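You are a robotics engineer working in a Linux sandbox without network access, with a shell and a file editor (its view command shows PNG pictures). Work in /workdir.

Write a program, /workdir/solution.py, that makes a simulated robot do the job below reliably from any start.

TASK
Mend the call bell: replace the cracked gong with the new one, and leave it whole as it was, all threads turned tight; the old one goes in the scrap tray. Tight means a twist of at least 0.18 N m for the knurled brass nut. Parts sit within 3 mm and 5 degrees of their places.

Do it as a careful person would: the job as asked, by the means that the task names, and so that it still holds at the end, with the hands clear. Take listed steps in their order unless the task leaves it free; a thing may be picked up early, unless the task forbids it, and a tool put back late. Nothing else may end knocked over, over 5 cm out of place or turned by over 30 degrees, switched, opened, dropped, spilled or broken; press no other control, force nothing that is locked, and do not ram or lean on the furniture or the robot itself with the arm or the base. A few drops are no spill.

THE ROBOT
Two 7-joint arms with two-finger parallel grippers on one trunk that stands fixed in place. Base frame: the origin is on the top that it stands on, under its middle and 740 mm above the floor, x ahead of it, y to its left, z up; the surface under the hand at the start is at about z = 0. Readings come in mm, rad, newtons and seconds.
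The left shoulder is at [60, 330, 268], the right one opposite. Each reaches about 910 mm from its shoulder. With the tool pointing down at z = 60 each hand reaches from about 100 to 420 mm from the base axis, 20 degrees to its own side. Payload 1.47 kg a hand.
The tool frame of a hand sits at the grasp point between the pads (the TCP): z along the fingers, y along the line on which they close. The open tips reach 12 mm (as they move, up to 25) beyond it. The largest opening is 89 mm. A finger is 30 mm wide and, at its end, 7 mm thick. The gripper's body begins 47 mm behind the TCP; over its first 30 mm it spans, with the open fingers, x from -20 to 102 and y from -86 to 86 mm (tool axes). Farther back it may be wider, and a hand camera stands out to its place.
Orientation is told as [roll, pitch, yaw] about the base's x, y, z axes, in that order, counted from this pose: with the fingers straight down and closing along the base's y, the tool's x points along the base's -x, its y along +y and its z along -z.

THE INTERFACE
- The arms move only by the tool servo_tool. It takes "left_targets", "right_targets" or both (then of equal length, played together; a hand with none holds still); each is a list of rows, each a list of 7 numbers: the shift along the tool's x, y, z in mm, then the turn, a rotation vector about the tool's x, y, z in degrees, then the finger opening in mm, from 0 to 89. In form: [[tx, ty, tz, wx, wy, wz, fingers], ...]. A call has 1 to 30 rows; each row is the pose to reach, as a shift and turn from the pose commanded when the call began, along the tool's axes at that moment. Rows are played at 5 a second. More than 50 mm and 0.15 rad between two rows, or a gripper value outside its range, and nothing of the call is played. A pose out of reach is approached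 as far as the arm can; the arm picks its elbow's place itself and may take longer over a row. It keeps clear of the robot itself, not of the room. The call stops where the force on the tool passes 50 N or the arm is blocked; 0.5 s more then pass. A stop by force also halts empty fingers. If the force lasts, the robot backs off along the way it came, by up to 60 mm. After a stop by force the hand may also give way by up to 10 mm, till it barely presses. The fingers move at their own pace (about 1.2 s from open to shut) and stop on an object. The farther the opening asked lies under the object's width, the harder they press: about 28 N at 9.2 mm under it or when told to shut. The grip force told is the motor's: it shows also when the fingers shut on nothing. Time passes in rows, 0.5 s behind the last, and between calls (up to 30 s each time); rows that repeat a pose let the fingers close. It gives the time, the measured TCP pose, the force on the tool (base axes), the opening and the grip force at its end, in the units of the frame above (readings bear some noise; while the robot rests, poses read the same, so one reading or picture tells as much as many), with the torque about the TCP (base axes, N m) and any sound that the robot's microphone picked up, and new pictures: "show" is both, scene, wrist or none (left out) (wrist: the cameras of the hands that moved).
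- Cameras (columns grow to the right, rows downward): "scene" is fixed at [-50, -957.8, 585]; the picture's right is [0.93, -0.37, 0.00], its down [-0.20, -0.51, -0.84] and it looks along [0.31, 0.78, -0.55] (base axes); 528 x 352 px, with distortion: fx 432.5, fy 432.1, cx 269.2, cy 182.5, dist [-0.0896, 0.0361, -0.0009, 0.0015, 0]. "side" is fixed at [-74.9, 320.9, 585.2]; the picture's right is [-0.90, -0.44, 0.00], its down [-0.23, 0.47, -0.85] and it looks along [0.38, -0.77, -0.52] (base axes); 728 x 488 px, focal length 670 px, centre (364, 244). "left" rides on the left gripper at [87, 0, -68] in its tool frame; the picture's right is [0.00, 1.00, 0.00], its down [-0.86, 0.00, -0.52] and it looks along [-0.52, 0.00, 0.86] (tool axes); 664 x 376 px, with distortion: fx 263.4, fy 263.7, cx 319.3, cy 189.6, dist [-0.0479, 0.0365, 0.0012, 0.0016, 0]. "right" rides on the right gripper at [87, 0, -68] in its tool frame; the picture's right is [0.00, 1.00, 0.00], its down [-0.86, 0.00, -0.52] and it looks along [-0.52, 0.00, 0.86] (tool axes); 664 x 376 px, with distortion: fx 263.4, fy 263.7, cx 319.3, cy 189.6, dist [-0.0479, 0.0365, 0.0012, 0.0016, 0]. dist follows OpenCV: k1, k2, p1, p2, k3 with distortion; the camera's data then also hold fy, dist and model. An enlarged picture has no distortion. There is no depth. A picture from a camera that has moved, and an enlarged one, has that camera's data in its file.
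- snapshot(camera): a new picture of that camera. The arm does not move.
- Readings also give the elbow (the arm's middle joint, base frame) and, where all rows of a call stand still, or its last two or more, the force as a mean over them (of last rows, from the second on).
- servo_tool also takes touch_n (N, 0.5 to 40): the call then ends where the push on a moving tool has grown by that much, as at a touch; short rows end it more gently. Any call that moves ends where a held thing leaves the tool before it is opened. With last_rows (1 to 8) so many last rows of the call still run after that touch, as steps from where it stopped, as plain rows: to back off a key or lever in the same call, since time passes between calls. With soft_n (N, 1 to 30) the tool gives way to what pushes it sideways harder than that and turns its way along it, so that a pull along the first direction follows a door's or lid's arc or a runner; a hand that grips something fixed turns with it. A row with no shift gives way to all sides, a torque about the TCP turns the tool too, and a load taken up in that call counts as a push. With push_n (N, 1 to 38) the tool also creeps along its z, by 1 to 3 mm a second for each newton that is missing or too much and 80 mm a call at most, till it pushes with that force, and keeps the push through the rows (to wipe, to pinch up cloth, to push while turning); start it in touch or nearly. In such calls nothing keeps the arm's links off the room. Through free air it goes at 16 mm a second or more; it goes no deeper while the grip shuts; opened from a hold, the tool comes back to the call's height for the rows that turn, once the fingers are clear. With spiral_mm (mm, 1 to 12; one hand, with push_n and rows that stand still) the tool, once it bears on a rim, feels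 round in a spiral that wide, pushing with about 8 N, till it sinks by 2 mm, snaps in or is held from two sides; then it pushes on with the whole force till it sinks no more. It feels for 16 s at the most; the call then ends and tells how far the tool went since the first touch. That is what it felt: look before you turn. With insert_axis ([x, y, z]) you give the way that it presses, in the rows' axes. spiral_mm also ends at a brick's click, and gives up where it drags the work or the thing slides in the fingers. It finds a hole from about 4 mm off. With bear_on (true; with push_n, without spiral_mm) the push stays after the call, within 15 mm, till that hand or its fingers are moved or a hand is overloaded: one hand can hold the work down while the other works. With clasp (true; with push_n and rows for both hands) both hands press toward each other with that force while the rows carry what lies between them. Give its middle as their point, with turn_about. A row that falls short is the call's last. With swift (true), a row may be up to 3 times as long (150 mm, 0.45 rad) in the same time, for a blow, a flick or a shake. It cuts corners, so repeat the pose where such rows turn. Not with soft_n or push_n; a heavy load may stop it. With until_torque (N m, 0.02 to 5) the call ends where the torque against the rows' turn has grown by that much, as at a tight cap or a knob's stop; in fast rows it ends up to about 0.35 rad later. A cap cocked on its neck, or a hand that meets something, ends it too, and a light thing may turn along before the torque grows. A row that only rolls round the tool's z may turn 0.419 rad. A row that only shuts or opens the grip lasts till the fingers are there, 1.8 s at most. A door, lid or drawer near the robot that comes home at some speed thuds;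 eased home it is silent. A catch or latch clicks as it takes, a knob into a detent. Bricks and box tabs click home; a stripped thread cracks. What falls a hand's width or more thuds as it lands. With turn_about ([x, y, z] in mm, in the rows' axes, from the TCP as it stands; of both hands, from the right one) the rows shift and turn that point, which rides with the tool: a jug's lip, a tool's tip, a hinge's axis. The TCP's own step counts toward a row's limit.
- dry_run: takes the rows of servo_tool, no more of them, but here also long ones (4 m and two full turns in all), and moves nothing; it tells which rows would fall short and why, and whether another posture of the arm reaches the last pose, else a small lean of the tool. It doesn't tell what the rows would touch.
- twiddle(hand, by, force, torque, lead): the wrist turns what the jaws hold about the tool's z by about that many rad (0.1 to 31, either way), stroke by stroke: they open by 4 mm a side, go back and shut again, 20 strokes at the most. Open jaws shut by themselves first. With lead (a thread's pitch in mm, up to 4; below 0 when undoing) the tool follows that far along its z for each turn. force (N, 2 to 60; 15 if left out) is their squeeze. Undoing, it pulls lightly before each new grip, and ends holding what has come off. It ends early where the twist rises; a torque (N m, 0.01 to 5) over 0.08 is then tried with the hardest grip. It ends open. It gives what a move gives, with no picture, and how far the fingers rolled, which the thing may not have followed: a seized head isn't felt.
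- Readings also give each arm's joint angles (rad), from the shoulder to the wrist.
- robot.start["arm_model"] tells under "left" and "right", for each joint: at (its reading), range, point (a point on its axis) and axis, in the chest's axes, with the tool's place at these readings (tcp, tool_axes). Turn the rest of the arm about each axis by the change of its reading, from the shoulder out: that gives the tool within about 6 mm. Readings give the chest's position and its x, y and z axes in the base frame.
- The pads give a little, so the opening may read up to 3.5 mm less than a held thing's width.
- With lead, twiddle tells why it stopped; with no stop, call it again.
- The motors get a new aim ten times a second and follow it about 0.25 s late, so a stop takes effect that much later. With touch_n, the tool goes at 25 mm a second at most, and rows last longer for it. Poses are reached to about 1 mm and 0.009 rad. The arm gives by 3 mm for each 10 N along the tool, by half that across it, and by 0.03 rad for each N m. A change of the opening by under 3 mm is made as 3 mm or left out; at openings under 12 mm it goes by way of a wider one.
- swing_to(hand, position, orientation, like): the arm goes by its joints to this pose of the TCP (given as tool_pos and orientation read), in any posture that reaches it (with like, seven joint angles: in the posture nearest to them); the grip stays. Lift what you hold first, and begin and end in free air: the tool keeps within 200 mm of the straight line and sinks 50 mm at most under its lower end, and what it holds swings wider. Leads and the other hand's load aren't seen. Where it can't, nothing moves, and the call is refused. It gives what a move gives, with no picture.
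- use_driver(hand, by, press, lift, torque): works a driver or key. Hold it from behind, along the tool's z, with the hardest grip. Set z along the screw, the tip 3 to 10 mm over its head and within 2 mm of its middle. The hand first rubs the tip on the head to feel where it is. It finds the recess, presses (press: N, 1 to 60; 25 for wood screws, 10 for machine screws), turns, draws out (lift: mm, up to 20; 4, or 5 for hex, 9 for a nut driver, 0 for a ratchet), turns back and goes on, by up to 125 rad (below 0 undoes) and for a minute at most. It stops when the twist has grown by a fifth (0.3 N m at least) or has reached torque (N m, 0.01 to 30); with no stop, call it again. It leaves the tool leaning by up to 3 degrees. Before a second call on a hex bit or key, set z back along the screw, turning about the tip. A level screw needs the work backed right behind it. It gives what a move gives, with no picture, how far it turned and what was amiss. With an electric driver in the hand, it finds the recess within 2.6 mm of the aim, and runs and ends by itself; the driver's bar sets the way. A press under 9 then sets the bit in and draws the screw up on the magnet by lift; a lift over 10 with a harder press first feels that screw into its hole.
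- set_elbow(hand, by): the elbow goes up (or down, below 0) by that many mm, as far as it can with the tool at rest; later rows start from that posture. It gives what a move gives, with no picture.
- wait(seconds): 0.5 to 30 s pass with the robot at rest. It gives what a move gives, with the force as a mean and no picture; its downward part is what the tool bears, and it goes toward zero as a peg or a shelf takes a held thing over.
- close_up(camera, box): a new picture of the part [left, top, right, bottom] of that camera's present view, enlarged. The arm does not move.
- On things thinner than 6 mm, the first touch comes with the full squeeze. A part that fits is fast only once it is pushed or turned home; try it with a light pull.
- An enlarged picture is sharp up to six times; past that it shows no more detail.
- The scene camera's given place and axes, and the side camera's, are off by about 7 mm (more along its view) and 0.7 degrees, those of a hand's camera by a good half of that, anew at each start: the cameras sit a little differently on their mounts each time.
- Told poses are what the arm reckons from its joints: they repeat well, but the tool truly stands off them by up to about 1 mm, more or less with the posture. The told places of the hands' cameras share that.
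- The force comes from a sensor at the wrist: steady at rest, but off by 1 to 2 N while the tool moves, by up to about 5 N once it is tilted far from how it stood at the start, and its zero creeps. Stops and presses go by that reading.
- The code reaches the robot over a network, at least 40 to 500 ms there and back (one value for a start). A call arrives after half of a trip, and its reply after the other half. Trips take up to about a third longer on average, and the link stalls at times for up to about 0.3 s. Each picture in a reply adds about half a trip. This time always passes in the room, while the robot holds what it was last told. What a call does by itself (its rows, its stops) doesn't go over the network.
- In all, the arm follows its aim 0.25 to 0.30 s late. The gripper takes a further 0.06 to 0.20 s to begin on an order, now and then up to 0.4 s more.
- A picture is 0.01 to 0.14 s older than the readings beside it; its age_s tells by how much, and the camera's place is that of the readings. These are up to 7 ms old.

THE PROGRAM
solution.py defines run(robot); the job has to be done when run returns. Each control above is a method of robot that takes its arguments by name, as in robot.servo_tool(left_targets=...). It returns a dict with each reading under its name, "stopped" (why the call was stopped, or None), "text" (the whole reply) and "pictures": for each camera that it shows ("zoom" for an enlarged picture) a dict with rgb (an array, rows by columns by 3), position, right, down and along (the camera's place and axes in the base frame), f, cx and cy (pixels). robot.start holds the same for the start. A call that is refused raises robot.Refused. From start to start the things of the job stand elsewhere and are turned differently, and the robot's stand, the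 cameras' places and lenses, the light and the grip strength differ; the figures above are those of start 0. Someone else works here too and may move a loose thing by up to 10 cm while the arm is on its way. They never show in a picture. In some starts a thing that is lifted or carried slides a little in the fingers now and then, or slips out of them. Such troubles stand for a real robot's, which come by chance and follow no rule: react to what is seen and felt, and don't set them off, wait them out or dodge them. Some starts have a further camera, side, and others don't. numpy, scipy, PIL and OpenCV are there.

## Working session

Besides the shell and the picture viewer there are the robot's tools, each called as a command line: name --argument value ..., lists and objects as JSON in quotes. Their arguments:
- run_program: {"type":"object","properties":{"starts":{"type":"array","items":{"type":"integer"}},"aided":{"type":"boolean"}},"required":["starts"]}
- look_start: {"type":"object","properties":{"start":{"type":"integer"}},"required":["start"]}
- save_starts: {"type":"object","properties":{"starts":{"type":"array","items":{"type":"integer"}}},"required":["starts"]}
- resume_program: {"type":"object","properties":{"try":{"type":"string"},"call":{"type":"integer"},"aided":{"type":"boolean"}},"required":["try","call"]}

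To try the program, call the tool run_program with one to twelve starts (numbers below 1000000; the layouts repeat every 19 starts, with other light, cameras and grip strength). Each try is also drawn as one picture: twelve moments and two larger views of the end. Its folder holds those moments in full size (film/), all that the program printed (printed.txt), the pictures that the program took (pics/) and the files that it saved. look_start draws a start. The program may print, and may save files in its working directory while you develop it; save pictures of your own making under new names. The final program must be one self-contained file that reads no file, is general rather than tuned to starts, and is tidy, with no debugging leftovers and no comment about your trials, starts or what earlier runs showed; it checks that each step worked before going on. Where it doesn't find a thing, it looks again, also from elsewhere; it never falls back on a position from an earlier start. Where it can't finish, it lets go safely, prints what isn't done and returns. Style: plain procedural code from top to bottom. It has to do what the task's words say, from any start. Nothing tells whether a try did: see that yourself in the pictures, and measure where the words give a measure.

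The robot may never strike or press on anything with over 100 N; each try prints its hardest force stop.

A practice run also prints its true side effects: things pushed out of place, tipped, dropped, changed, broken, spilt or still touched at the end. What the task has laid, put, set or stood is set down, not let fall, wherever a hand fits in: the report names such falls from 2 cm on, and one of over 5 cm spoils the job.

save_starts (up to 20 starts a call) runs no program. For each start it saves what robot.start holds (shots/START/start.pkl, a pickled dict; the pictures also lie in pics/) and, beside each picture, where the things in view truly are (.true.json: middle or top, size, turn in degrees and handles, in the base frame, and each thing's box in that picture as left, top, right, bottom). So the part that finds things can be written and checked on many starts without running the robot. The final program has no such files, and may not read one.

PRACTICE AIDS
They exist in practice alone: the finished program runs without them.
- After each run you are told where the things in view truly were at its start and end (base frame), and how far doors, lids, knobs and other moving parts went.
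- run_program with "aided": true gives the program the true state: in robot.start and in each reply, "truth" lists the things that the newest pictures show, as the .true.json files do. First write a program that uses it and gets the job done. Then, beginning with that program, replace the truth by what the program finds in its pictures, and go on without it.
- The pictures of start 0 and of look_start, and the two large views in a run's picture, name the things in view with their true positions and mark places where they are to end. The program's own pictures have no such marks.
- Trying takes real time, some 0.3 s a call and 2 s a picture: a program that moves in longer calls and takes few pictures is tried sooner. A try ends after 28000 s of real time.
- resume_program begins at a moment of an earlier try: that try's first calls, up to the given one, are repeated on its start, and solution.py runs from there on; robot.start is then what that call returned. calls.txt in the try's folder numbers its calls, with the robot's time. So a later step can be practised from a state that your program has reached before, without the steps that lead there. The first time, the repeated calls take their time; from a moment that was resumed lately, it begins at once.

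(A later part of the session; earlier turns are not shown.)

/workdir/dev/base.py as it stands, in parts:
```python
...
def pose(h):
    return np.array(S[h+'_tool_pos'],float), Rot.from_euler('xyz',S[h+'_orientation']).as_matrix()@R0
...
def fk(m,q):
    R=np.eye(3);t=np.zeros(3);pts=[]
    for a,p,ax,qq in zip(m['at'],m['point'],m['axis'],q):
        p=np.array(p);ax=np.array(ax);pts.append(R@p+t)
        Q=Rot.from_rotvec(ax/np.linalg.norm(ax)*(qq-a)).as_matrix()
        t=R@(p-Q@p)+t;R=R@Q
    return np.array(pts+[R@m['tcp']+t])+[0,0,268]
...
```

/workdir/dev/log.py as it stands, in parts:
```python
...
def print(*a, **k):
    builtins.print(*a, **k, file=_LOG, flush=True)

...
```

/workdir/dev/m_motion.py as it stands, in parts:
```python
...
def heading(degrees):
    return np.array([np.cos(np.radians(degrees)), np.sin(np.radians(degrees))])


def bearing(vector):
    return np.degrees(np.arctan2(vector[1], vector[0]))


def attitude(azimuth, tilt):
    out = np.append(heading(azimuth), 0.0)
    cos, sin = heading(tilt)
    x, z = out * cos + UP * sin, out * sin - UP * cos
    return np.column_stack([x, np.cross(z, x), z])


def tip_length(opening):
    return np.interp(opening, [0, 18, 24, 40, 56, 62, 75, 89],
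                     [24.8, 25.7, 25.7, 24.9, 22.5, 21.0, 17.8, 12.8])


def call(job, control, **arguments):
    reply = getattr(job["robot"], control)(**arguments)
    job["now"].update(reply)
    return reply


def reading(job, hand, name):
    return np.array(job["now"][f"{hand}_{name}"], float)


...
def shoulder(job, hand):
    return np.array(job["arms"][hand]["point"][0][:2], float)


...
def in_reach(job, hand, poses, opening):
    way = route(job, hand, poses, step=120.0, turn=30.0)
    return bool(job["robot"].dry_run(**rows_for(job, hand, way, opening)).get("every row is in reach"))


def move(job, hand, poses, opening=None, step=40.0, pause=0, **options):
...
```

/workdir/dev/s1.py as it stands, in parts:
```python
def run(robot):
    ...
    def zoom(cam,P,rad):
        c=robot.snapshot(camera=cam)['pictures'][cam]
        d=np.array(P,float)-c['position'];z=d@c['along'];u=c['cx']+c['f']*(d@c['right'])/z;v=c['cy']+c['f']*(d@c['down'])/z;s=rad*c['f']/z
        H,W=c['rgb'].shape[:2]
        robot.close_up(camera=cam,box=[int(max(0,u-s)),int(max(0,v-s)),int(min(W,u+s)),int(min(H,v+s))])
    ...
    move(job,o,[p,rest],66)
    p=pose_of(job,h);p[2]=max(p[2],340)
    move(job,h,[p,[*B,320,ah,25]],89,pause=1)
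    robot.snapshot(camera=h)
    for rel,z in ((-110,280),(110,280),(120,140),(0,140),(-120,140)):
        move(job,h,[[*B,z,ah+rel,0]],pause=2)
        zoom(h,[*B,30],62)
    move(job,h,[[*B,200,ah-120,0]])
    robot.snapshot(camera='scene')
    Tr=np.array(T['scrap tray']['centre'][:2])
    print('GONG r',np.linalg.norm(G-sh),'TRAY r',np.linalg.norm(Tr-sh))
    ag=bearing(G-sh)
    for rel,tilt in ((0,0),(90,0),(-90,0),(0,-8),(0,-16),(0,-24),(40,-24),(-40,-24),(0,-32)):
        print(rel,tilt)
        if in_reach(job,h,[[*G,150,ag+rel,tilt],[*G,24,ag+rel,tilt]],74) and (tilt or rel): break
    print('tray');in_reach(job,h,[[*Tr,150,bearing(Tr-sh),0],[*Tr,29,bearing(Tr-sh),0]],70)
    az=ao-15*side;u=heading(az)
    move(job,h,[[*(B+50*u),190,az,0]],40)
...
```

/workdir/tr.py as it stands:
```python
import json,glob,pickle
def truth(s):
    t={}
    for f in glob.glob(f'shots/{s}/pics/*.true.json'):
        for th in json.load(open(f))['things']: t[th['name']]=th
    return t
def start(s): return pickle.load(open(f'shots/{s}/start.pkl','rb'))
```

run_program --starts '[8,10,18,9,1,11]' --aided true

```text
start 8: the program ran to its end; ended at 72 s after 46 calls; force stops 0; side effects: none; picture: runs/022_start8/film.png
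truly, at the start (base frame, mm): gong middle [195.0, 315.0, 13.0], turned -140.0 degrees; red collar middle [220.0, 120.0, 51.0], turned -90.0 degrees; knurled brass nut middle [220.0, 120.0, 61.0], turned -90.0 degrees; cream plunger cap middle [220.0, 120.0, 77.0], turned -90.0 degrees; cracked gong middle [220.0, 120.0, 34.0], turned -90.0 degrees; scrap top [159.0, -47.0, 4.0], turned -112.0 degrees; call bell leaflet middle [487.0, 174.0, 133.0], turned -88.0 degrees; green fuse carrier middle [340.0, 650.0, 11.0], turned -91.0 degrees; brown cover frame middle [250.0, 495.0, 5.0], turned -3.0 degrees; red lens middle [260.0, 625.0, 6.0], turned -90.0 degrees; brown fan knob middle [145.0, 625.0, 7.0], turned -92.0 degrees; switch board leaflet middle [519.0, 850.0, 133.0], turned -90.0 degrees; black bell base middle [220.0, 120.0, 40.0], turned -90.0 degrees
truly, at the end (base frame, mm): gong middle [195.0, 315.0, 13.0], turned -140.0 degrees; red collar middle [220.0, 120.0, 51.0], turned -90.0 degrees; knurled brass nut middle [220.0, 120.0, 61.0], turned -90.0 degrees; cream plunger cap middle [220.0, 120.0, 77.0], turned -90.0 degrees; cracked gong middle [220.0, 120.0, 34.0], turned -90.0 degrees; scrap top [159.0, -47.0, 4.0], turned -112.0 degrees; black bell base middle [220.0, 120.0, 40.0], turned -90.0 degrees; call bell leaflet middle [487.0, 174.0, 133.0], turned -88.0 degrees; scrap tray middle [159.0, -47.0, 15.0], turned -112.0 degrees; brown cover frame middle [250.0, 495.0, 5.0], turned -3.0 degrees

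start 10: the program ran to its end; ended at 60 s after 36 calls; force stops 0; side effects: pressed on wallx- with the arm or base; picture: runs/022_start10/film.png
truly, at the start (base frame, mm): gong middle [418.0, 258.0, 13.0], turned 40.0 degrees; red collar middle [311.0, 141.0, 51.0], turned -135.0 degrees; knurled brass nut middle [311.0, 141.0, 61.0], turned -135.0 degrees; cream plunger cap middle [311.0, 141.0, 77.0], turned -135.0 degrees; cracked gong middle [311.0, 141.0, 34.0], turned -135.0 degrees; call bell leaflet middle [533.0, -20.0, 133.0], turned -135.0 degrees; black bell base middle [311.0, 141.0, 40.0], turned -135.0 degrees; scrap tray middle [170.0, 8.0, 15.0], turned -119.0 degrees; brown cover frame middle [598.0, 385.0, 5.0], turned -48.0 degrees; brown fan knob middle [615.0, 552.0, 7.0], turned -137.0 degrees; red lens middle [697.0, 470.0, 6.0], turned -135.0 degrees
truly, at the end (base frame, mm): gong middle [418.0, 258.0, 13.0], turned 40.0 degrees; red collar middle [311.0, 141.0, 51.0], turned -135.0 degrees; knurled brass nut middle [311.0, 141.0, 61.0], turned -135.0 degrees; cream plunger cap middle [311.0, 141.0, 77.0], turned -135.0 degrees; cracked gong middle [311.0, 141.0, 34.0], turned -135.0 degrees; scrap top [170.0, 8.0, 4.0], turned -119.0 degrees; black bell base middle [311.0, 141.0, 40.0], turned -135.0 degrees; scrap tray middle [170.0, 8.0, 15.0], turned -119.0 degrees; call bell leaflet middle [533.0, -20.0, 133.0], turned -135.0 degrees; brown cover frame middle [598.0, 385.0, 5.0], turned -48.0 degrees

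start 18: the program ran to its end; ended at 66 s after 44 calls; force stops 0; side effects: none; picture: runs/022_start18/film.png
truly, at the start (base frame, mm): gong middle [216.0, -303.0, 13.0], turned -80.0 degrees; red collar middle [320.0, -280.0, 51.0], turned -90.0 degrees; knurled brass nut middle [320.0, -280.0, 61.0], turned -90.0 degrees; cream plunger cap middle [320.0, -280.0, 77.0], turned -90.0 degrees; cracked gong middle [320.0, -280.0, 34.0], turned -90.0 degrees; scrap top [324.0, -492.0, 4.0], turned -53.0 degrees; brown cover frame middle [350.0, 95.0, 5.0], turned -3.0 degrees; scrap tray middle [324.0, -492.0, 15.0], turned -53.0 degrees; call bell leaflet middle [566.0, -349.0, 133.0], turned -93.0 degrees; black bell base middle [320.0, -280.0, 40.0], turned -90.0 degrees; red lens middle [360.0, 225.0, 6.0], turned -90.0 degrees; green fuse carrier middle [440.0, 250.0, 11.0], turned -91.0 degrees
truly, at the end (base frame, mm): gong middle [216.0, -303.0, 13.0], turned -80.0 degrees; red collar middle [320.0, -280.0, 51.0], turned -90.0 degrees; knurled brass nut middle [320.0, -280.0, 61.0], turned -90.0 degrees; cream plunger cap middle [320.0, -280.0, 77.0], turned -90.0 degrees; cracked gong middle [320.0, -280.0, 34.0], turned -90.0 degrees; scrap top [324.0, -492.0, 4.0], turned -53.0 degrees; black bell base middle [320.0, -280.0, 40.0], turned -90.0 degrees; scrap tray middle [324.0, -492.0, 15.0], turned -53.0 degrees; call bell leaflet middle [566.0, -349.0, 133.0], turned -93.0 degrees; brown cover frame middle [350.0, 95.0, 5.0], turned -3.0 degrees; green fuse carrier middle [440.0, 250.0, 11.0], turned -91.0 degrees

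start 9: the program ran to its end; ended at 59 s after 45 calls; force stops 0; side effects: none; picture: runs/022_start9/film.png
truly, at the start (base frame, mm): gong middle [191.0, -35.0, 13.0], turned 101.0 degrees; red collar middle [270.0, -230.0, 51.0], turned -90.0 degrees; knurled brass nut middle [270.0, -230.0, 61.0], turned -90.0 degrees; cream plunger cap middle [270.0, -230.0, 77.0], turned -90.0 degrees; cracked gong middle [270.0, -230.0, 34.0], turned -90.0 degrees; scrap top [277.0, -385.0, 4.0], turned -101.0 degrees; call bell leaflet middle [498.0, -294.0, 133.0], turned -88.0 degrees; black bell base middle [270.0, -230.0, 40.0], turned -90.0 degrees; brown cover frame middle [300.0, 145.0, 5.0], turned -3.0 degrees; scrap tray middle [277.0, -385.0, 15.0], turned -101.0 degrees; green fuse carrier middle [390.0, 300.0, 11.0], turned -91.0 degrees; red lens middle [310.0, 275.0, 6.0], turned -90.0 degrees
truly, at the end (base frame, mm): gong middle [191.0, -35.0, 13.0], turned 101.0 degrees; red collar middle [270.0, -230.0, 51.0], turned -90.0 degrees; knurled brass nut middle [270.0, -230.0, 61.0], turned -90.0 degrees; cream plunger cap middle [270.0, -230.0, 77.0], turned -90.0 degrees; cracked gong middle [270.0, -230.0, 34.0], turned -90.0 degrees; scrap top [277.0, -385.0, 4.0], turned -101.0 degrees; black bell base middle [270.0, -230.0, 40.0], turned -90.0 degrees; scrap tray middle [277.0, -385.0, 15.0], turned -101.0 degrees; call bell leaflet middle [498.0, -294.0, 133.0], turned -88.0 degrees; brown cover frame middle [300.0, 145.0, 5.0], turned -3.0 degrees; red lens middle [310.0, 275.0, 6.0], turned -90.0 degrees; green fuse carrier middle [390.0, 300.0, 11.0], turned -91.0 degrees

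start 1: the program ran to its end; ended at 57 s after 34 calls; force stops 0; side effects: none; picture: runs/022_start1/film.png
truly, at the start (base frame, mm): gong middle [264.0, -218.0, 13.0], turned -156.0 degrees; red collar middle [270.0, -430.0, 51.0], turned -90.0 degrees; knurled brass nut middle [270.0, -430.0, 61.0], turned -90.0 degrees; cream plunger cap middle [270.0, -430.0, 77.0], turned -90.0 degrees; cracked gong middle [270.0, -430.0, 34.0], turned -90.0 degrees; scrap top [298.0, -643.0, 4.0], turned -105.0 degrees; brown cover frame middle [300.0, -55.0, 5.0], turned -3.0 degrees; green fuse carrier middle [390.0, 100.0, 11.0], turned -91.0 degrees; red lens middle [310.0, 75.0, 6.0], turned -90.0 degrees; scrap tray middle [298.0, -643.0, 15.0], turned -105.0 degrees; brown fan knob middle [195.0, 75.0, 7.0], turned -92.0 degrees; switch board leaflet middle [569.0, 300.0, 133.0], turned -90.0 degrees
truly, at the end (base frame, mm): gong middle [264.0, -218.0, 13.0], turned -156.0 degrees; red collar middle [270.0, -430.0, 51.0], turned -90.0 degrees; knurled brass nut middle [270.0, -430.0, 61.0], turned -90.0 degrees; cream plunger cap middle [270.0, -430.0, 77.0], turned -90.0 degrees; cracked gong middle [270.0, -430.0, 34.0], turned -90.0 degrees; scrap top [298.0, -643.0, 4.0], turned -105.0 degrees; black bell base middle [270.0, -430.0, 40.0], turned -90.0 degrees; scrap tray middle [298.0, -643.0, 15.0], turned -105.0 degrees; call bell leaflet middle [560.0, -521.0, 133.0], turned -90.0 degrees; brown fan knob middle [195.0, 75.0, 7.0], turned -92.0 degrees; red lens middle [310.0, 75.0, 6.0], turned -90.0 degrees; green fuse carrier middle [390.0, 100.0, 11.0], turned -91.0 degrees; brown cover frame middle [300.0, -55.0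, 5.0], turned -3.0 degrees; switch board leaflet middle [569.0, 300.0, 133.0], turned -90.0 degrees

start 11: the program ran to its end; ended at 61 s after 45 calls; force stops 0; side effects: none; picture: runs/022_start11/film.png
truly, at the start (base frame, mm): gong middle [434.0, -205.0, 13.0], turned -83.0 degrees; red collar middle [320.0, -280.0, 51.0], turned -90.0 degrees; knurled brass nut middle [320.0, -280.0, 61.0], turned -90.0 degrees; cream plunger cap middle [320.0, -280.0, 77.0], turned -90.0 degrees; cracked gong middle [320.0, -280.0, 34.0], turned -90.0 degrees; scrap top [322.0, -520.0, 4.0], turned -114.0 degrees; call bell leaflet middle [599.0, -349.0, 133.0], turned -89.0 degrees; brown cover frame middle [350.0, 95.0, 5.0], turned -3.0 degrees; scrap tray middle [322.0, -520.0, 15.0], turned -114.0 degrees; black bell base middle [320.0, -280.0, 40.0], turned -90.0 degrees; red lens middle [360.0, 225.0, 6.0], turned -90.0 degrees; green fuse carrier middle [440.0, 250.0, 11.0], turned -91.0 degrees
truly, at the end (base frame, mm): gong middle [434.0, -205.0, 13.0], turned -83.0 degrees; red collar middle [320.0, -280.0, 51.0], turned -90.0 degrees; knurled brass nut middle [320.0, -280.0, 61.0], turned -90.0 degrees; cream plunger cap middle [320.0, -280.0, 77.0], turned -90.0 degrees; cracked gong middle [320.0, -280.0, 34.0], turned -90.0 degrees; scrap top [322.0, -520.0, 4.0], turned -114.0 degrees; black bell base middle [320.0, -280.0, 40.0], turned -90.0 degrees; scrap tray middle [322.0, -520.0, 15.0], turned -114.0 degrees; call bell leaflet middle [599.0, -349.0, 133.0], turned -89.0 degrees; red lens middle [360.0, 225.0, 6.0], turned -90.0 degrees; brown cover frame middle [350.0, 95.0, 5.0], turned -3.0 degrees; green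 fuse carrier middle [440.0, 250.0, 11.0], turned -91.0 degrees
```

```bash
cd /workdir; ls runs/022_start10; for s in 10 8 1; do echo "== $s"; grep -v -E 'snapshot|close_up' runs/022_start$s/log.txt | sed -n '1,2p;/GONG/,$p' | sed 's/(1 is at the shoulder)//; s/hand would fall short//; s/another posture of the arm reaches the last pose/AP/; s/Tz.* q/q/' | cut -c1-230; done; for s in 18 9 11; do echo == $s;  grep -E '^\[|dry_run N|^-?[0-9]+ ' runs/022_start$s/log.txt | cut -c1-200 | tr '\n' ';'; done
```

```text
calls.txt
film
film.png
log.txt
pics
printed.txt
solution.py
== 10
   #1 servo r t6 [259.6, -205.7, 340.1, 32.1, 0.0] F [-0.5, 0.2, 0.5] q [2.4, 0.1, 1.6, -0.1] | 
   #2 servo l t12 [332.7, 164.2, 322.5, -16.6, 22.7] F [0.4, 0.4, 0.2] q [2.6, 0.2, 1.1, 0.1] | 
GONG r 365.16845427829605 TRAY r 340.2704806473815
0 0
   #23 dry_run  every row is in reach
90 0
   #24 dry_run  every row is in reach
-90 0
   #25 dry_run  every row is in reach
0 -8
   #26 dry_run  every row is in reach
0 -16
   #27 dry_run  every row is in reach
0 -24
   #28 dry_run  every row is in reach
40 -24
   #29 dry_run  every row is in reach
-40 -24
   #30 dry_run  every row is in reach
0 -32
   #31 dry_run  every row is in reach
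tray
   #32 dry_run  every row is in reach
   #33 servo l t51 [321.8, 183.7, 191.1, 49.7, -0.2] F [0.0, -0.2, -0.2] q [2.6, 0.3, 1.1, 1.1] | 
   #34 servo l t52 [321.6, 189.8, 189.4, 76.8, -0.2] F [0.0, 0.0, -0.3] q [2.7, 0.4, 1.1, 1.5] | 
   #35 servo r t56 [288.1, -25.8, 188.9, 75.4, 51.0] F [1.5, 0.1, 0.3] q [3.0, 0.9, -0.2, -1.4] | the right forearm leant on something, up to 313 N / hardest press of base, trunk or arm so far: 300 N / stops so far: 1 / stopped in
[1.669, -0.766, -0.714, 3.004, 0.93, -0.188, -1.424] [111.1, -501.0, 507.1]
   #36 servo r t60 [258.1, -206.2, 340.0, 32.1, 0.3] F [1.0, 0.2, 0.2] q [2.4, 0.1, 1.6, -0.2] | hardest press of base, trunk or arm so far: 300 N / stops so far: 1
[0.262, -0.864, 0.175, 2.393, 0.131, 1.6, -0.18]
== 8
   #1 servo r t5 [238.5, -177.8, 340.0, 40.5, 0.3] F [0.5, -0.2, -0.1] q [2.4, 0.2, 1.6, -0.3] | 
   #2 servo l t12 [275.4, 149.9, 322.9, -18.6, 21.2] F [0.6, -0.1, 0.0] q [2.6, 0.0, 1.2, 0.3] | 
GONG r 135.83077707206124 TRAY r 389.7819903484511
0 0
   #23 dry_run None left : row 7, 8 (row 7: joint 2, 4 at its end ; short by 18.0 mm and 0.0 rad; AP)
90 0
   #24 dry_run None left : row 9, 10, 11 (row 9: the arm would meet the robot's body; short by 15.0 mm and 0.367 rad; no clear posture reaches the last pose from here)
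-90 0
   #25 dry_run None left : row 3, 4, 5 (row 3: the arm would meet the robot's body; short by 22.0 mm and 0.157 rad; no clear posture reaches the last pose from here)
0 -8
   #26 dry_run None left : row 8 (row 8: the arm would meet the robot's body; short by 20.0 mm and 0.0 rad; AP)
0 -16
   #27 dry_run  every row is in reach
0 -24
   #28 dry_run  every row is in reach
40 -24
   #29 dry_run  every row is in reach
-40 -24
   #30 dry_run  every row is in reach
0 -32
   #31 dry_run  every row is in reach
tray
   #32 dry_run  every row is in reach
   #33 servo l t51 [223.7, 160.6, 191.1, 37.1, -0.4] F [-0.2, 0.3, -0.2] q [2.8, 0.4, 1.2, 1.1] | 
   #34 servo l t54 [224.1, 169.3, 190.5, 85.0, 0.1] F [0.1, 0.1, -0.4] q [2.8, 0.5, 1.3, 1.8] | 
   #35 servo r t59 [206.9, -35.4, 157.1, 85.7, 57.7] F [0.0, 0.0, -0.3] q [3.1, -2.0, 0.2, 0.3] | the right forearm leant on something, up to 49 N / hardest press of base, trunk or arm so far: 45 N / stops so far: 1 / stopped in r
[1.676, -1.241, -1.744, 3.051, -2.023, 0.232, 0.349] [141.0, -603.2, 353.9]
   #36 servo r t60 [208.3, -34.0, 147.5, 86.0, 57.5] F [0.0, -0.1, -0.1] q [3.0, -2.1, 0.3, 0.4] | the right forearm leant on something, up to 60 N / hardest press of base, trunk or arm so far: 55 N / stops so far: 2 / stopped in 
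   #39 servo r t62 [209.7, -35.0, 141.7, 85.6, 56.6] F [0.0, -0.2, -0.2] q [3.0, -2.1, 0.2, 0.5] | the right forearm leant on something, up to 52 N / hardest press of base, trunk or arm so far: 55 N / stops so far: 3 / stopped in 
   #40 servo l t65 [220.3, 120.3, 115.0, 85.5, 0.1] F [0.0, 0.0, -0.2] q [2.9, 0.7, 1.0, 1.9] | hardest press of base, trunk or arm so far: 55 N / stops so far: 3
   #41 dry_run  every row is in reach
   #42 dry_run  every row is in reach
   #44 servo l t67 [224.0, 169.6, 190.2, 85.5, -0.2] F [0.0, -0.1, 0.1] q [2.8, 0.5, 1.3, 1.8] | hardest press of base, trunk or arm so far: 55 N / stops so far: 3
   #45 servo r t68 [211.0, -32.2, 131.9, 85.7, 56.4] F [0.1, 0.0, -0.4] q [3.0, -2.2, 0.2, 0.5] | the right forearm leant on something, up to 54 N / hardest press of base, trunk or arm so far: 55 N / stops so far: 4 / stopped in r
   #46 servo r t72 [239.2, -177.5, 340.4, 40.6, 0.2] F [-0.2, 0.1, 0.0] q [2.0, -2.9, -1.4, 2.8] | hardest press of base, trunk or arm so far: 55 N / stops so far: 4
[-0.206, -0.426, 0.609, 2.047, -2.902, -1.45, 2.765]
== 1
   #1 servo l t5 [227.9, 164.8, 339.9, -44.3, 0.2] F [0.5, 0.4, 0.0] q [2.4, 0.1, 1.6, -0.2] | 
   #2 servo r t11 [270.1, -430.2, 320.1, -25.4, 25.1] F [-0.5, 0.1, 0.3] q [2.8, 0.0, 1.3, -0.0] | 
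GONG r 232.7230113246217 TRAY r 393.2085960403206
0 0
   #22 dry_run  every row is in reach
90 0
   #23 dry_run  every row is in reach
-90 0
   #24 dry_run  every row is in reach
0 -8
   #25 dry_run  every row is in reach
0 -16
   #26 dry_run  every row is in reach
0 -24
   #27 dry_run  every row is in reach
40 -24
   #28 dry_run  every row is in reach
-40 -24
   #29 dry_run  every row is in reach
0 -32
   #30 dry_run  every row is in reach
tray
   #31 dry_run  every row is in reach
   #32 servo r t48 [271.0, -480.2, 190.4, -89.4, -0.3] F [-0.1, 0.3, -0.2] q [2.8, 0.1, 1.1, 0.9] | 
   #33 servo l t52 [268.1, -286.5, 130.6, -89.6, 66.8] F [-0.3, -0.3, -0.5] q [2.2, 0.4, -0.7, -1.6] | 
[0.126, 1.349, 1.372, 2.162, 0.37, -0.66, -1.623] [339.0, 242.9, 322.0]
   #34 servo l t57 [228.7, 165.3, 340.0, -44.7, 0.2] F [0.2, 0.0, -0.2] q [2.4, 0.1, 1.6, -0.1] | 
[0.595, -0.843, 0.105, 2.389, 0.08, 1.588, -0.115]
== 18
0 0;   #22 dry_run None right hand would fall short: row 6 (row 6: joint 2, 4 at its end (1 is at the shoulder); short by 43.0 mm and 0.0 rad; another posture of the arm reaches the last pose);90 0;   #23 dry_run None right hand would fall short: row 8, 9 (row 8: the arm would meet the robot's body; short by 12.0 mm and 0.0 rad; no clear posture reaches the last pose from here; it does with the ;-90 0;   #24 dry_run None right hand would fall short: row 2, 3 (row 2: the arm would meet the robot's body; short by 12.0 mm and 0.0 rad; no clear posture reaches the last pose from here; it does with the ;0 -8;0 -16;0 -24;40 -24;-40 -24;0 -32;[0.942, 0.143, 0.03, 2.471, 2.478, 0.717, -2.806] [114.0, 253.0, 551.0];[0.389, -0.843, 0.147, 2.384, 0.112, 1.593, -0.157];== 9
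0 0;90 0;-90 0;0 -8;0 -16;0 -24;40 -24;-40 -24;0 -32;[1.265, -0.035, -0.291, 2.695, 2.463, 0.761, -2.833] [85.8, 296.0, 563.0];[0.435, -0.859, 0.15, 2.391, 0.112, 1.597, -0.148];== 11
0 0;90 0;-90 0;0 -8;0 -16;0 -24;40 -24;-40 -24;0 -32;[1.012, 0.14, -0.037, 2.473, 2.485, 0.717, -2.796] [110.9, 251.8, 551.1];[0.424, -0.85, 0.133, 2.389, 0.096, 1.593, -0.127];
```

View /workdir/runs/022_start10/film.png

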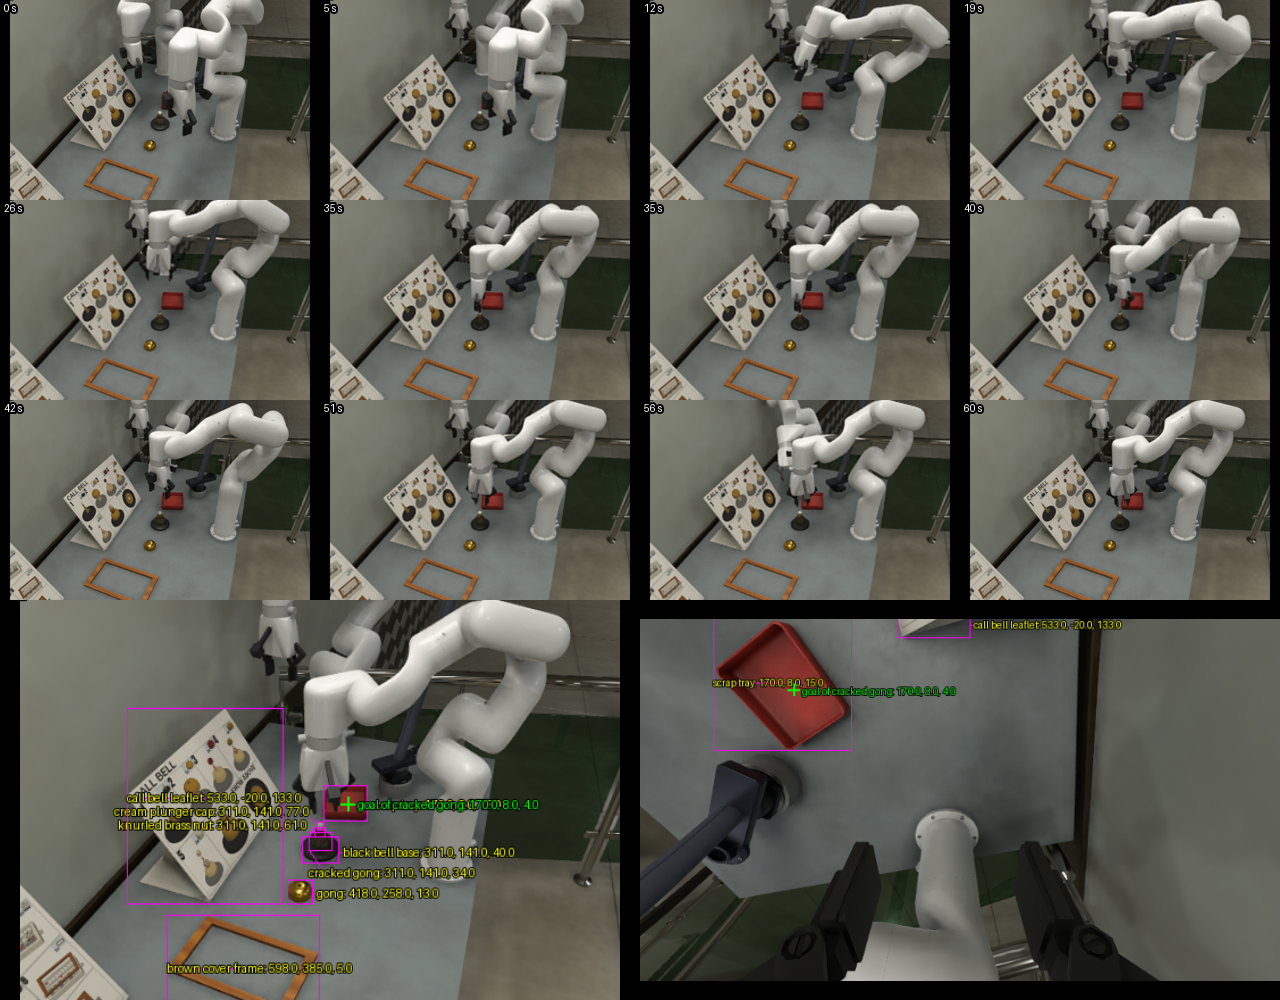

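```bash
cd /workdir
cat >> dev/m_motion.py <<'E'


def tool_at(job, hand, joints):
    model = job["arms"][hand]
    turn, shift = np.eye(3), np.array(job["now"]["chest position"], float)
    for at, point, axis, angle in zip(model["at"], model["point"], model["axis"], joints):
        link = Rotation.from_rotvec(np.multiply(axis, angle - at)).as_matrix()
        shift = shift + turn @ (point - link @ point)
        turn = turn @ link
    return shift + turn @ model["tcp"], turn @ np.transpose(model["tool_axes"])


def posture_for(job, hand, pose, like):
    axes = attitude(*pose[3:])

    def misfit(joints):
        place, found = tool_at(job, hand, joints)
        twist = Rotation.from_matrix(axes.T @ found).as_rotvec()
        return np.concatenate([place - pose[:3], 300 * twist,
                               (joints - like) * [0.3, 0.3, 3, 0.3, 1, 0.3, 1]])

    low, high = np.transpose(job["arms"][hand]["range"])
    return least_squares(misfit, like, bounds=(low + 0.05, high - 0.05)).x


def swing(job, hand, joints):
    place, axes = tool_at(job, hand, joints)
    angles = Rotation.from_matrix(axes @ np.diag([-1.0, 1.0, -1.0])).as_euler("xyz")
    return call(job, "swing_to", hand=hand, position=place.tolist(), orientation=angles.tolist(),
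                like=[float(angle) for angle in joints])
E
cat > dev/t1.py <<'E'
import sys; sys.path.insert(0,'.')
exec(open('dev/m_motion.py').read())
from tr import *
exec(open('dev/base.py').read().split('def fk')[1].split('def joints')[0].join(['from scipy.spatial.transform import Rotation as Rot\ndef fk','']))
np.set_printoptions(precision=2,suppress=True,linewidth=200)
for s in (1,9,11,8,10):
    st=start(s);B=np.array(truth(s)['cracked gong']['centre'][:2])
    job=dict(now=st,arms=st['arm_model'])
    o='left' if B[1]<0 else 'right'; side=1 if o=='left' else -1
    ao=bearing(B-shoulder(job,o))
    for rel in (-25,-15,15):
        az=ao+rel*side;u=heading(az);R=attitude(az,67)
        sg=np.sign(rel)
        like=np.array([-side*np.radians(ao),0.3,0,2.2,-2.5*sg,0.7,2.7*sg])
        for back,z in ((70,100),(15,13)):
            p=np.array([*(np.array([*(B-back*u),z])+15*R[:,0]-tip_length(66)*R[:,2]),az,67])
            q=posture_for(job,o,p,like);P=fk(st['arm_model'][o],q)
            print(s,rel,z,q,'err',np.linalg.norm(P[-1]-p[:3]).round(1),'elbow',P[3].round(),'j6',P[5].round())
E
python3 dev/t1.py
```

```text
1 -25 100 [ 1.15  0.66 -0.    1.72  2.09  0.63 -2.43] err 0.2 elbow [150. 128. 467.] j6 [ 269. -139.  271.]
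1 -25 13 [ 1.21  0.98 -0.01  1.41  2.17  0.61 -2.48] err 0.2 elbow [158.  75. 386.] j6 [ 263. -194.  187.]
1 -15 100 [ 1.22  0.63  0.    1.76  2.44  0.49 -2.64] err 0.2 elbow [133. 128. 475.] j6 [ 231. -147.  280.]
1 -15 13 [ 1.25  0.96 -0.    1.43  2.5   0.49 -2.68] err 0.3 elbow [144.  73. 393.] j6 [ 235. -202.  194.]
1 15 100 [ 1.38  0.63 -0.    1.76 -2.44  0.49  2.64] err 0.3 elbow [101. 120. 475.] j6 [ 158. -167.  280.]
1 15 13 [ 1.35  0.96  0.    1.43 -2.5   0.49  2.69] err 0.3 elbow [120.  66. 393.] j6 [ 183. -216.  194.]
9 -25 100 [ 0.95  0.2  -0.    2.45  2.19  0.83 -2.71] err 0.2 elbow [123. 242. 545.] j6 [260.  55. 282.]
9 -25 13 [ 1.02  0.55 -0.01  2.23  2.36  0.89 -2.86] err 0.2 elbow [163. 162. 491.] j6 [267.  -3. 198.]
9 -15 100 [ 1.06  0.15 -0.    2.5   2.55  0.74 -2.85] err 0.2 elbow [107. 248. 550.] j6 [221.  48. 285.]
9 -15 13 [ 1.1   0.52 -0.01  2.28  2.67  0.86 -2.97] err 0.2 elbow [146. 160. 496.] j6 [235.  -7. 200.]
9 15 100 [ 1.37  0.15  0.    2.5  -2.55  0.74  2.85] err 0.2 elbow [ 79. 238. 550.] j6 [124.  12. 285.]
9 15 13 [ 1.32  0.52  0.01  2.28 -2.67  0.86  2.97] err 0.2 elbow [107. 145. 496.] j6 [150. -39. 200.]
11 -25 100 [ 0.95  0.35 -0.    2.22  2.19  0.76 -2.64] err 0.2 elbow [147. 208. 525.] j6 [293.   5. 280.]
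11 -25 13 [ 1.02  0.67 -0.01  1.99  2.34  0.8  -2.77] err 0.2 elbow [178. 140. 464.] j6 [300. -52. 196.]
11 -15 100 [ 1.05  0.31 -0.    2.27  2.54  0.67 -2.8 ] err 0.2 elbow [130. 210. 532.] j6 [256.  -5. 284.]
11 -15 13 [ 1.09  0.65 -0.01  2.03  2.65  0.74 -2.9 ] err 0.2 elbow [162. 137. 470.] j6 [270. -59. 199.]
11 15 100 [ 1.29  0.31  0.    2.27 -2.54  0.67  2.8 ] err 0.2 elbow [ 98. 197. 532.] j6 [166. -43. 284.]
11 15 13 [ 1.25  0.65  0.01  2.03 -2.65  0.74  2.9 ] err 0.2 elbow [129. 122. 470.] j6 [195. -91. 199.]
8 -25 100 [ 0.81 -0.11 -0.    2.83  2.09  0.93 -2.75] err 0.2 elbow [  74. -315.  565.] j6 [ 218. -164.  283.]
8 -25 13 [ 0.95  0.35 -0.03  2.63  2.34  1.06 -3.  ] err 0.2 elbow [ 148. -209.  525.] j6 [ 231. -105.  200.]
8 -15 100 [ 0.97 -0.19  0.    2.91  2.47  0.82 -2.86] err 0.2 elbow [  58. -333.  566.] j6 [ 177. -159.  285.]
8 -15 13 [ 1.29  0.33 -0.24  2.7   2.66  1.09 -3.  ] err 0.2 elbow [ 112. -197.  529.] j6 [ 192. -104.  200.]
8 15 100 [ 1.48 -0.19 -0.    2.91 -2.47  0.82  2.86] err 0.2 elbow [  60. -334.  566.] j6 [  78. -124.  285.]
8 15 13 [ 1.17  0.33  0.24  2.7  -2.66  1.09  3.  ] err 0.2 elbow [ 104. -194.  529.] j6 [101. -72. 200.]
10 -25 100 [ 0.75  0.04 -0.    2.66  2.16  0.88 -2.74] err 0.2 elbow [ 107. -287.  559.] j6 [ 267. -140.  282.]
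10 -25 13 [ 0.84  0.44 -0.01  2.45  2.36  0.98 -2.94] err 0.2 elbow [ 174. -202.  511.] j6 [284. -84. 199.]
10 -15 100 [ 0.88 -0.02 -0.    2.72  2.52  0.79 -2.87] err 0.2 elbow [  89. -295.  562.] j6 [ 228. -128.  285.]
10 -15 13 [ 0.99  0.41 -0.07  2.51  2.67  0.97 -3.  ] err 0.2 elbow [ 152. -194.  516.] j6 [250. -76. 200.]
10 15 100 [ 1.28 -0.02  0.    2.72 -2.52  0.79  2.87] err 0.2 elbow [  73. -286.  562.] j6 [134. -79. 285.]
10 15 13 [ 1.17  0.41  0.07  2.51 -2.67  0.97  3.  ] err 0.2 elbow [ 121. -178.  516.] j6 [165. -31. 200.]
```

```bash
cd /workdir && cat > dev/t1.py <<'E'
import sys; sys.path.insert(0,'.')
exec(open('dev/m_motion.py').read())
from tr import *
exec(open('dev/base.py').read().split('def fk')[1].split('def joints')[0].join(['from scipy.spatial.transform import Rotation as Rot\ndef fk','']))
np.set_printoptions(precision=2,suppress=True,linewidth=200)
for s in (1,8):
    st=start(s);B=np.array(truth(s)['cracked gong']['centre'][:2])
    job=dict(now=st,arms=st['arm_model'])
    o='left' if B[1]<0 else 'right'; side=1 if o=='left' else -1
    so=shoulder(job,o);ao=bearing(B-so);e1=heading(ao);e2=heading(ao+90*side)
    rel=-25
    az=ao+rel*side;u=heading(az);R=attitude(az,67);sg=np.sign(rel)
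    like=np.array([-side*np.radians(ao),0.3,0,2.2,-2.5*sg,0.7,2.7*sg])
    p=np.array([*(np.array([*(B-60*u),110])+15*R[:,0]-tip_length(66)*R[:,2]),az,67])
    D=posture_for(job,o,p,like)
    A=np.array([D[0]-0.3,-0.86,0,2.39,0,1.6,0]);Bq=np.array([D[0],-0.6,0,2.8,0,-0.3,0]);C=np.array([D[0],-0.6,0,2.8,D[4],-0.3,D[6]])
    print(s,'bell r',np.linalg.norm(B-so))
    f=lambda P:np.array([(P[:2]-so)@e1,(P[:2]-so)@e2,P[2]]).round()
    for a,b in ((A,Bq),(Bq,C),(C,D)):
        for t in (0,.25,.5,.75,1):
            P=fk(st['arm_model'][o],a+(b-a)*t);print('  tcp',f(P[-1]),'j7',f(P[6]),'j6',f(P[5]),'el',f(P[3]))
        print()
E
python3 dev/t1.py
```

```text
1 bell r 788.4795495128583
  tcp [209.  97. 344.] j7 [207.  96. 494.] j6 [137.  64. 590.] el [-170.  -79.  499.]
  tcp [306. 115. 334.] j7 [262.  98. 476.] j6 [166.  62. 544.] el [-161.  -61.  511.]
  tcp [384. 112. 341.] j7 [300.  88. 462.] j6 [186.  54. 496.] el [-150.  -44.  521.]
  tcp [435.  93. 362.] j7 [318.  68. 451.] j6 [197.  42. 448.] el [-136.  -29.  531.]
  tcp [454.  62. 393.] j7 [314.  43. 441.] j6 [199.  27. 401.] el [-121.  -16.  540.]

  tcp [454.  62. 393.] j7 [314.  43. 441.] j6 [199.  27. 401.] el [-121.  -16.  540.]
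  tcp [434. 131. 377.] j7 [299.  91. 430.] j6 [199.  27. 401.] el [-121.  -16.  540.]
  tcp [396. 180. 335.] j7 [273. 125. 401.] j6 [199.  27. 401.] el [-121.  -16.  540.]
  tcp [352. 194. 278.] j7 [243. 135. 361.] j6 [199.  27. 401.] el [-121.  -16.  540.]
  tcp [312. 172. 219.] j7 [215. 119. 320.] j6 [199.  27. 401.] el [-121.  -16.  540.]

  tcp [312. 172. 219.] j7 [215. 119. 320.] j6 [199.  27. 401.] el [-121.  -16.  540.]
  tcp [431. 142. 229.] j7 [320. 117. 326.] j6 [283.  38. 413.] el [-31.  -4. 564.]
  tcp [546. 108. 217.] j7 [425. 112. 304.] j6 [369.  51. 396.] el [ 61.   8. 559.]
  tcp [646.  71. 183.] j7 [520. 102. 258.] j6 [450.  62. 350.] el [148.  20. 525.]
  tcp [723.  31. 132.] j7 [598.  89. 190.] j6 [515.  71. 280.] el [220.  30. 466.]

8 bell r 477.59815745038213
  tcp [179. 144. 344.] j7 [178. 143. 494.] j6 [118.  95. 590.] el [-146. -118.  499.]
  tcp [269. 185. 334.] j7 [230. 159. 476.] j6 [146. 100. 544.] el [-142.  -98.  511.]
  tcp [346. 202. 341.] j7 [270. 157. 462.] j6 [168.  98. 496.] el [-135.  -79.  521.]
  tcp [400. 195. 362.] j7 [292. 142. 451.] j6 [181.  88. 448.] el [-125.  -61.  531.]
  tcp [426. 169. 393.] j7 [294. 117. 441.] j6 [186.  74. 400.] el [-114.  -45.  539.]

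  tcp [426. 169. 393.] j7 [294. 117. 441.] j6 [186.  74. 400.] el [-114.  -45.  539.]
  tcp [388. 233. 377.] j7 [268. 161. 430.] j6 [186.  74. 400.] el [-114.  -45.  539.]
  tcp [339. 271. 333.] j7 [234. 187. 400.] j6 [186.  74. 400.] el [-114.  -45.  539.]
  tcp [292. 273. 274.] j7 [201. 189. 359.] j6 [186.  74. 400.] el [-114.  -45.  539.]
  tcp [260. 238. 215.] j7 [179. 165. 318.] j6 [186.  74. 400.] el [-114.  -45.  539.]

  tcp [260. 238. 215.] j7 [179. 165. 318.] j6 [186.  74. 400.] el [-114.  -45.  539.]
  tcp [317. 197. 178.] j7 [216. 157. 281.] j6 [199.  79. 375.] el [-83. -33. 552.]
  tcp [362. 145. 150.] j7 [246. 140. 245.] j6 [208.  83. 348.] el [-52. -21. 560.]
  tcp [393.  87. 134.] j7 [270. 116. 215.] j6 [214.  86. 320.] el [-20.  -8. 565.]
  tcp [412.  31. 132.] j7 [287.  89. 190.] j6 [217.  87. 292.] el [ 13.   5. 565.]
```

```bash
cd /workdir && sed -i 's/2.8,0,-0.3,0/2.8,0,0.3,0/; s/D\[4\],-0.3/D[4],0.3/' dev/t1.py && python3 dev/t1.py | cut -c1-75
```

```text
1 bell r 788.4795495128583
  tcp [209.  97. 344.] j7 [207.  96. 494.] j6 [137.  64. 590.] el [-170.  -
  tcp [275. 103. 314.] j7 [251.  94. 461.] j6 [166.  62. 544.] el [-161.  -
  tcp [331.  97. 287.] j7 [285.  83. 429.] j6 [186.  54. 496.] el [-150.  -
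  tcp [375.  80. 265.] j7 [307.  65. 397.] j6 [197.  42. 448.] el [-136.  -
  tcp [405.  55. 248.] j7 [316.  43. 368.] j6 [199.  27. 401.] el [-121.  -

  tcp [405.  55. 248.] j7 [316.  43. 368.] j6 [199.  27. 401.] el [-121.  -
  tcp [405.  55. 248.] j7 [310.  64. 364.] j6 [199.  27. 401.] el [-121.  -
  tcp [405.  55. 248.] j7 [299.  79. 351.] j6 [199.  27. 401.] el [-121.  -
  tcp [405.  55. 249.] j7 [285.  83. 334.] j6 [199.  27. 401.] el [-121.  -
  tcp [406.  55. 249.] j7 [273.  76. 316.] j6 [199.  27. 401.] el [-121.  -

  tcp [406.  55. 249.] j7 [273.  76. 316.] j6 [199.  27. 401.] el [-121.  -
  tcp [491.  49. 261.] j7 [360.  80. 327.] j6 [283.  38. 413.] el [-31.  -4
  tcp [579.  44. 245.] j7 [449.  85. 308.] j6 [369.  51. 396.] el [ 61.   8
  tcp [659.  38. 200.] j7 [531.  88. 262.] j6 [450.  62. 350.] el [148.  20
  tcp [723.  31. 132.] j7 [598.  89. 190.] j6 [515.  71. 280.] el [220.  30

8 bell r 477.59815745038213
  tcp [179. 144. 344.] j7 [178. 143. 494.] j6 [118.  95. 590.] el [-146. -1
  tcp [242. 166. 314.] j7 [221. 152. 461.] j6 [146. 100. 544.] el [-142.  -
  tcp [298. 174. 287.] j7 [257. 150. 429.] j6 [168.  98. 496.] el [-135.  -
  tcp [345. 168. 265.] j7 [282. 137. 397.] j6 [181.  88. 448.] el [-125.  -
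  tcp [380. 151. 248.] j7 [297. 118. 368.] j6 [186.  74. 400.] el [-114.  -

  tcp [380. 151. 248.] j7 [297. 118. 368.] j6 [186.  74. 400.] el [-114.  -
  tcp [380. 151. 248.] j7 [285. 137. 364.] j6 [186.  74. 400.] el [-114.  -
  tcp [380. 151. 248.] j7 [271. 148. 350.] j6 [186.  74. 400.] el [-114.  -
  tcp [380. 151. 249.] j7 [256. 149. 333.] j6 [186.  74. 400.] el [-114.  -
  tcp [380. 151. 249.] j7 [247. 139. 315.] j6 [186.  74. 400.] el [-114.  -

  tcp [380. 151. 249.] j7 [247. 139. 315.] j6 [186.  74. 400.] el [-114.  -
  tcp [397. 122. 215.] j7 [263. 129. 283.] j6 [199.  79. 375.] el [-83. -33
  tcp [407.  92. 183.] j7 [276. 118. 251.] j6 [208.  83. 348.] el [-52. -21
  tcp [412.  61. 155.] j7 [283. 104. 220.] j6 [214.  86. 320.] el [-20.  -8
  tcp [412.  31. 132.] j7 [287.  89. 190.] j6 [217.  87. 292.] el [ 13.   5
```

```bash
cd /workdir && python3 - <<'E'
s=open('dev/s1.py').read()
s=s[:s.index("    robot.snapshot(camera='scene')\n    Tr=")]
s+='''    az=ao-25*side;u=heading(az)
    move(job,h,[[*(B+70*u),200,az,0]],40)
    def hp(back,z,tilt=67):
        R=attitude(az,tilt)
        return np.array([*(np.array([*(B-back*u),z])+15*R[:,0]-tip_length(66)*R[:,2]),az,tilt])
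    def J(): print('     Q',job['now'][o+'_joint angles'],job['now'][o+'_elbow'])
    A=reading(job,o,'joint angles')
    D=posture_for(job,o,hp(60,100),np.array([-side*np.radians(ao),0.3,0,2.2,2.4,0.7,-2.6]))
    Bq=np.array([D[0],-0.6,0,2.8,0,0.3,0]);C=np.array([D[0],-0.6,0,2.8,D[4],0.3,D[6]])
    print('PLAN',D.round(2))
    for q in (Bq,C,D): swing(job,o,q);J()
    r=move(job,o,[hp(60,45)],step=15,pause=2);J()
    if not r['stopped']:
        zoom(o,[*B,40],60)
        move(job,o,[hp(15,24)],step=15);J()
        move(job,o,[hp(15,4)],step=2,touch_n=3);J()
        move(job,h,[[*B,140,az,0],[*B,115,az,0]],step=15)
        for d in (-25,25): in_reach(job,h,[[*B,83,az,0],[*B,83,az+d,0]],38)
        robot.snapshot(camera='scene')
        move(job,h,[[*B,140,az,0],[*(B+70*u),200,az,0]],40)
        move(job,o,[hp(20,26),hp(60,45),hp(60,100)],step=15);J()
    for q in (C,Bq,A): swing(job,o,q);J()
'''
open('dev/s2.py','w').write(s)
E
cat dev/m_motion.py dev/log.py dev/s2.py > solution.py
```

```text
(no output)
```

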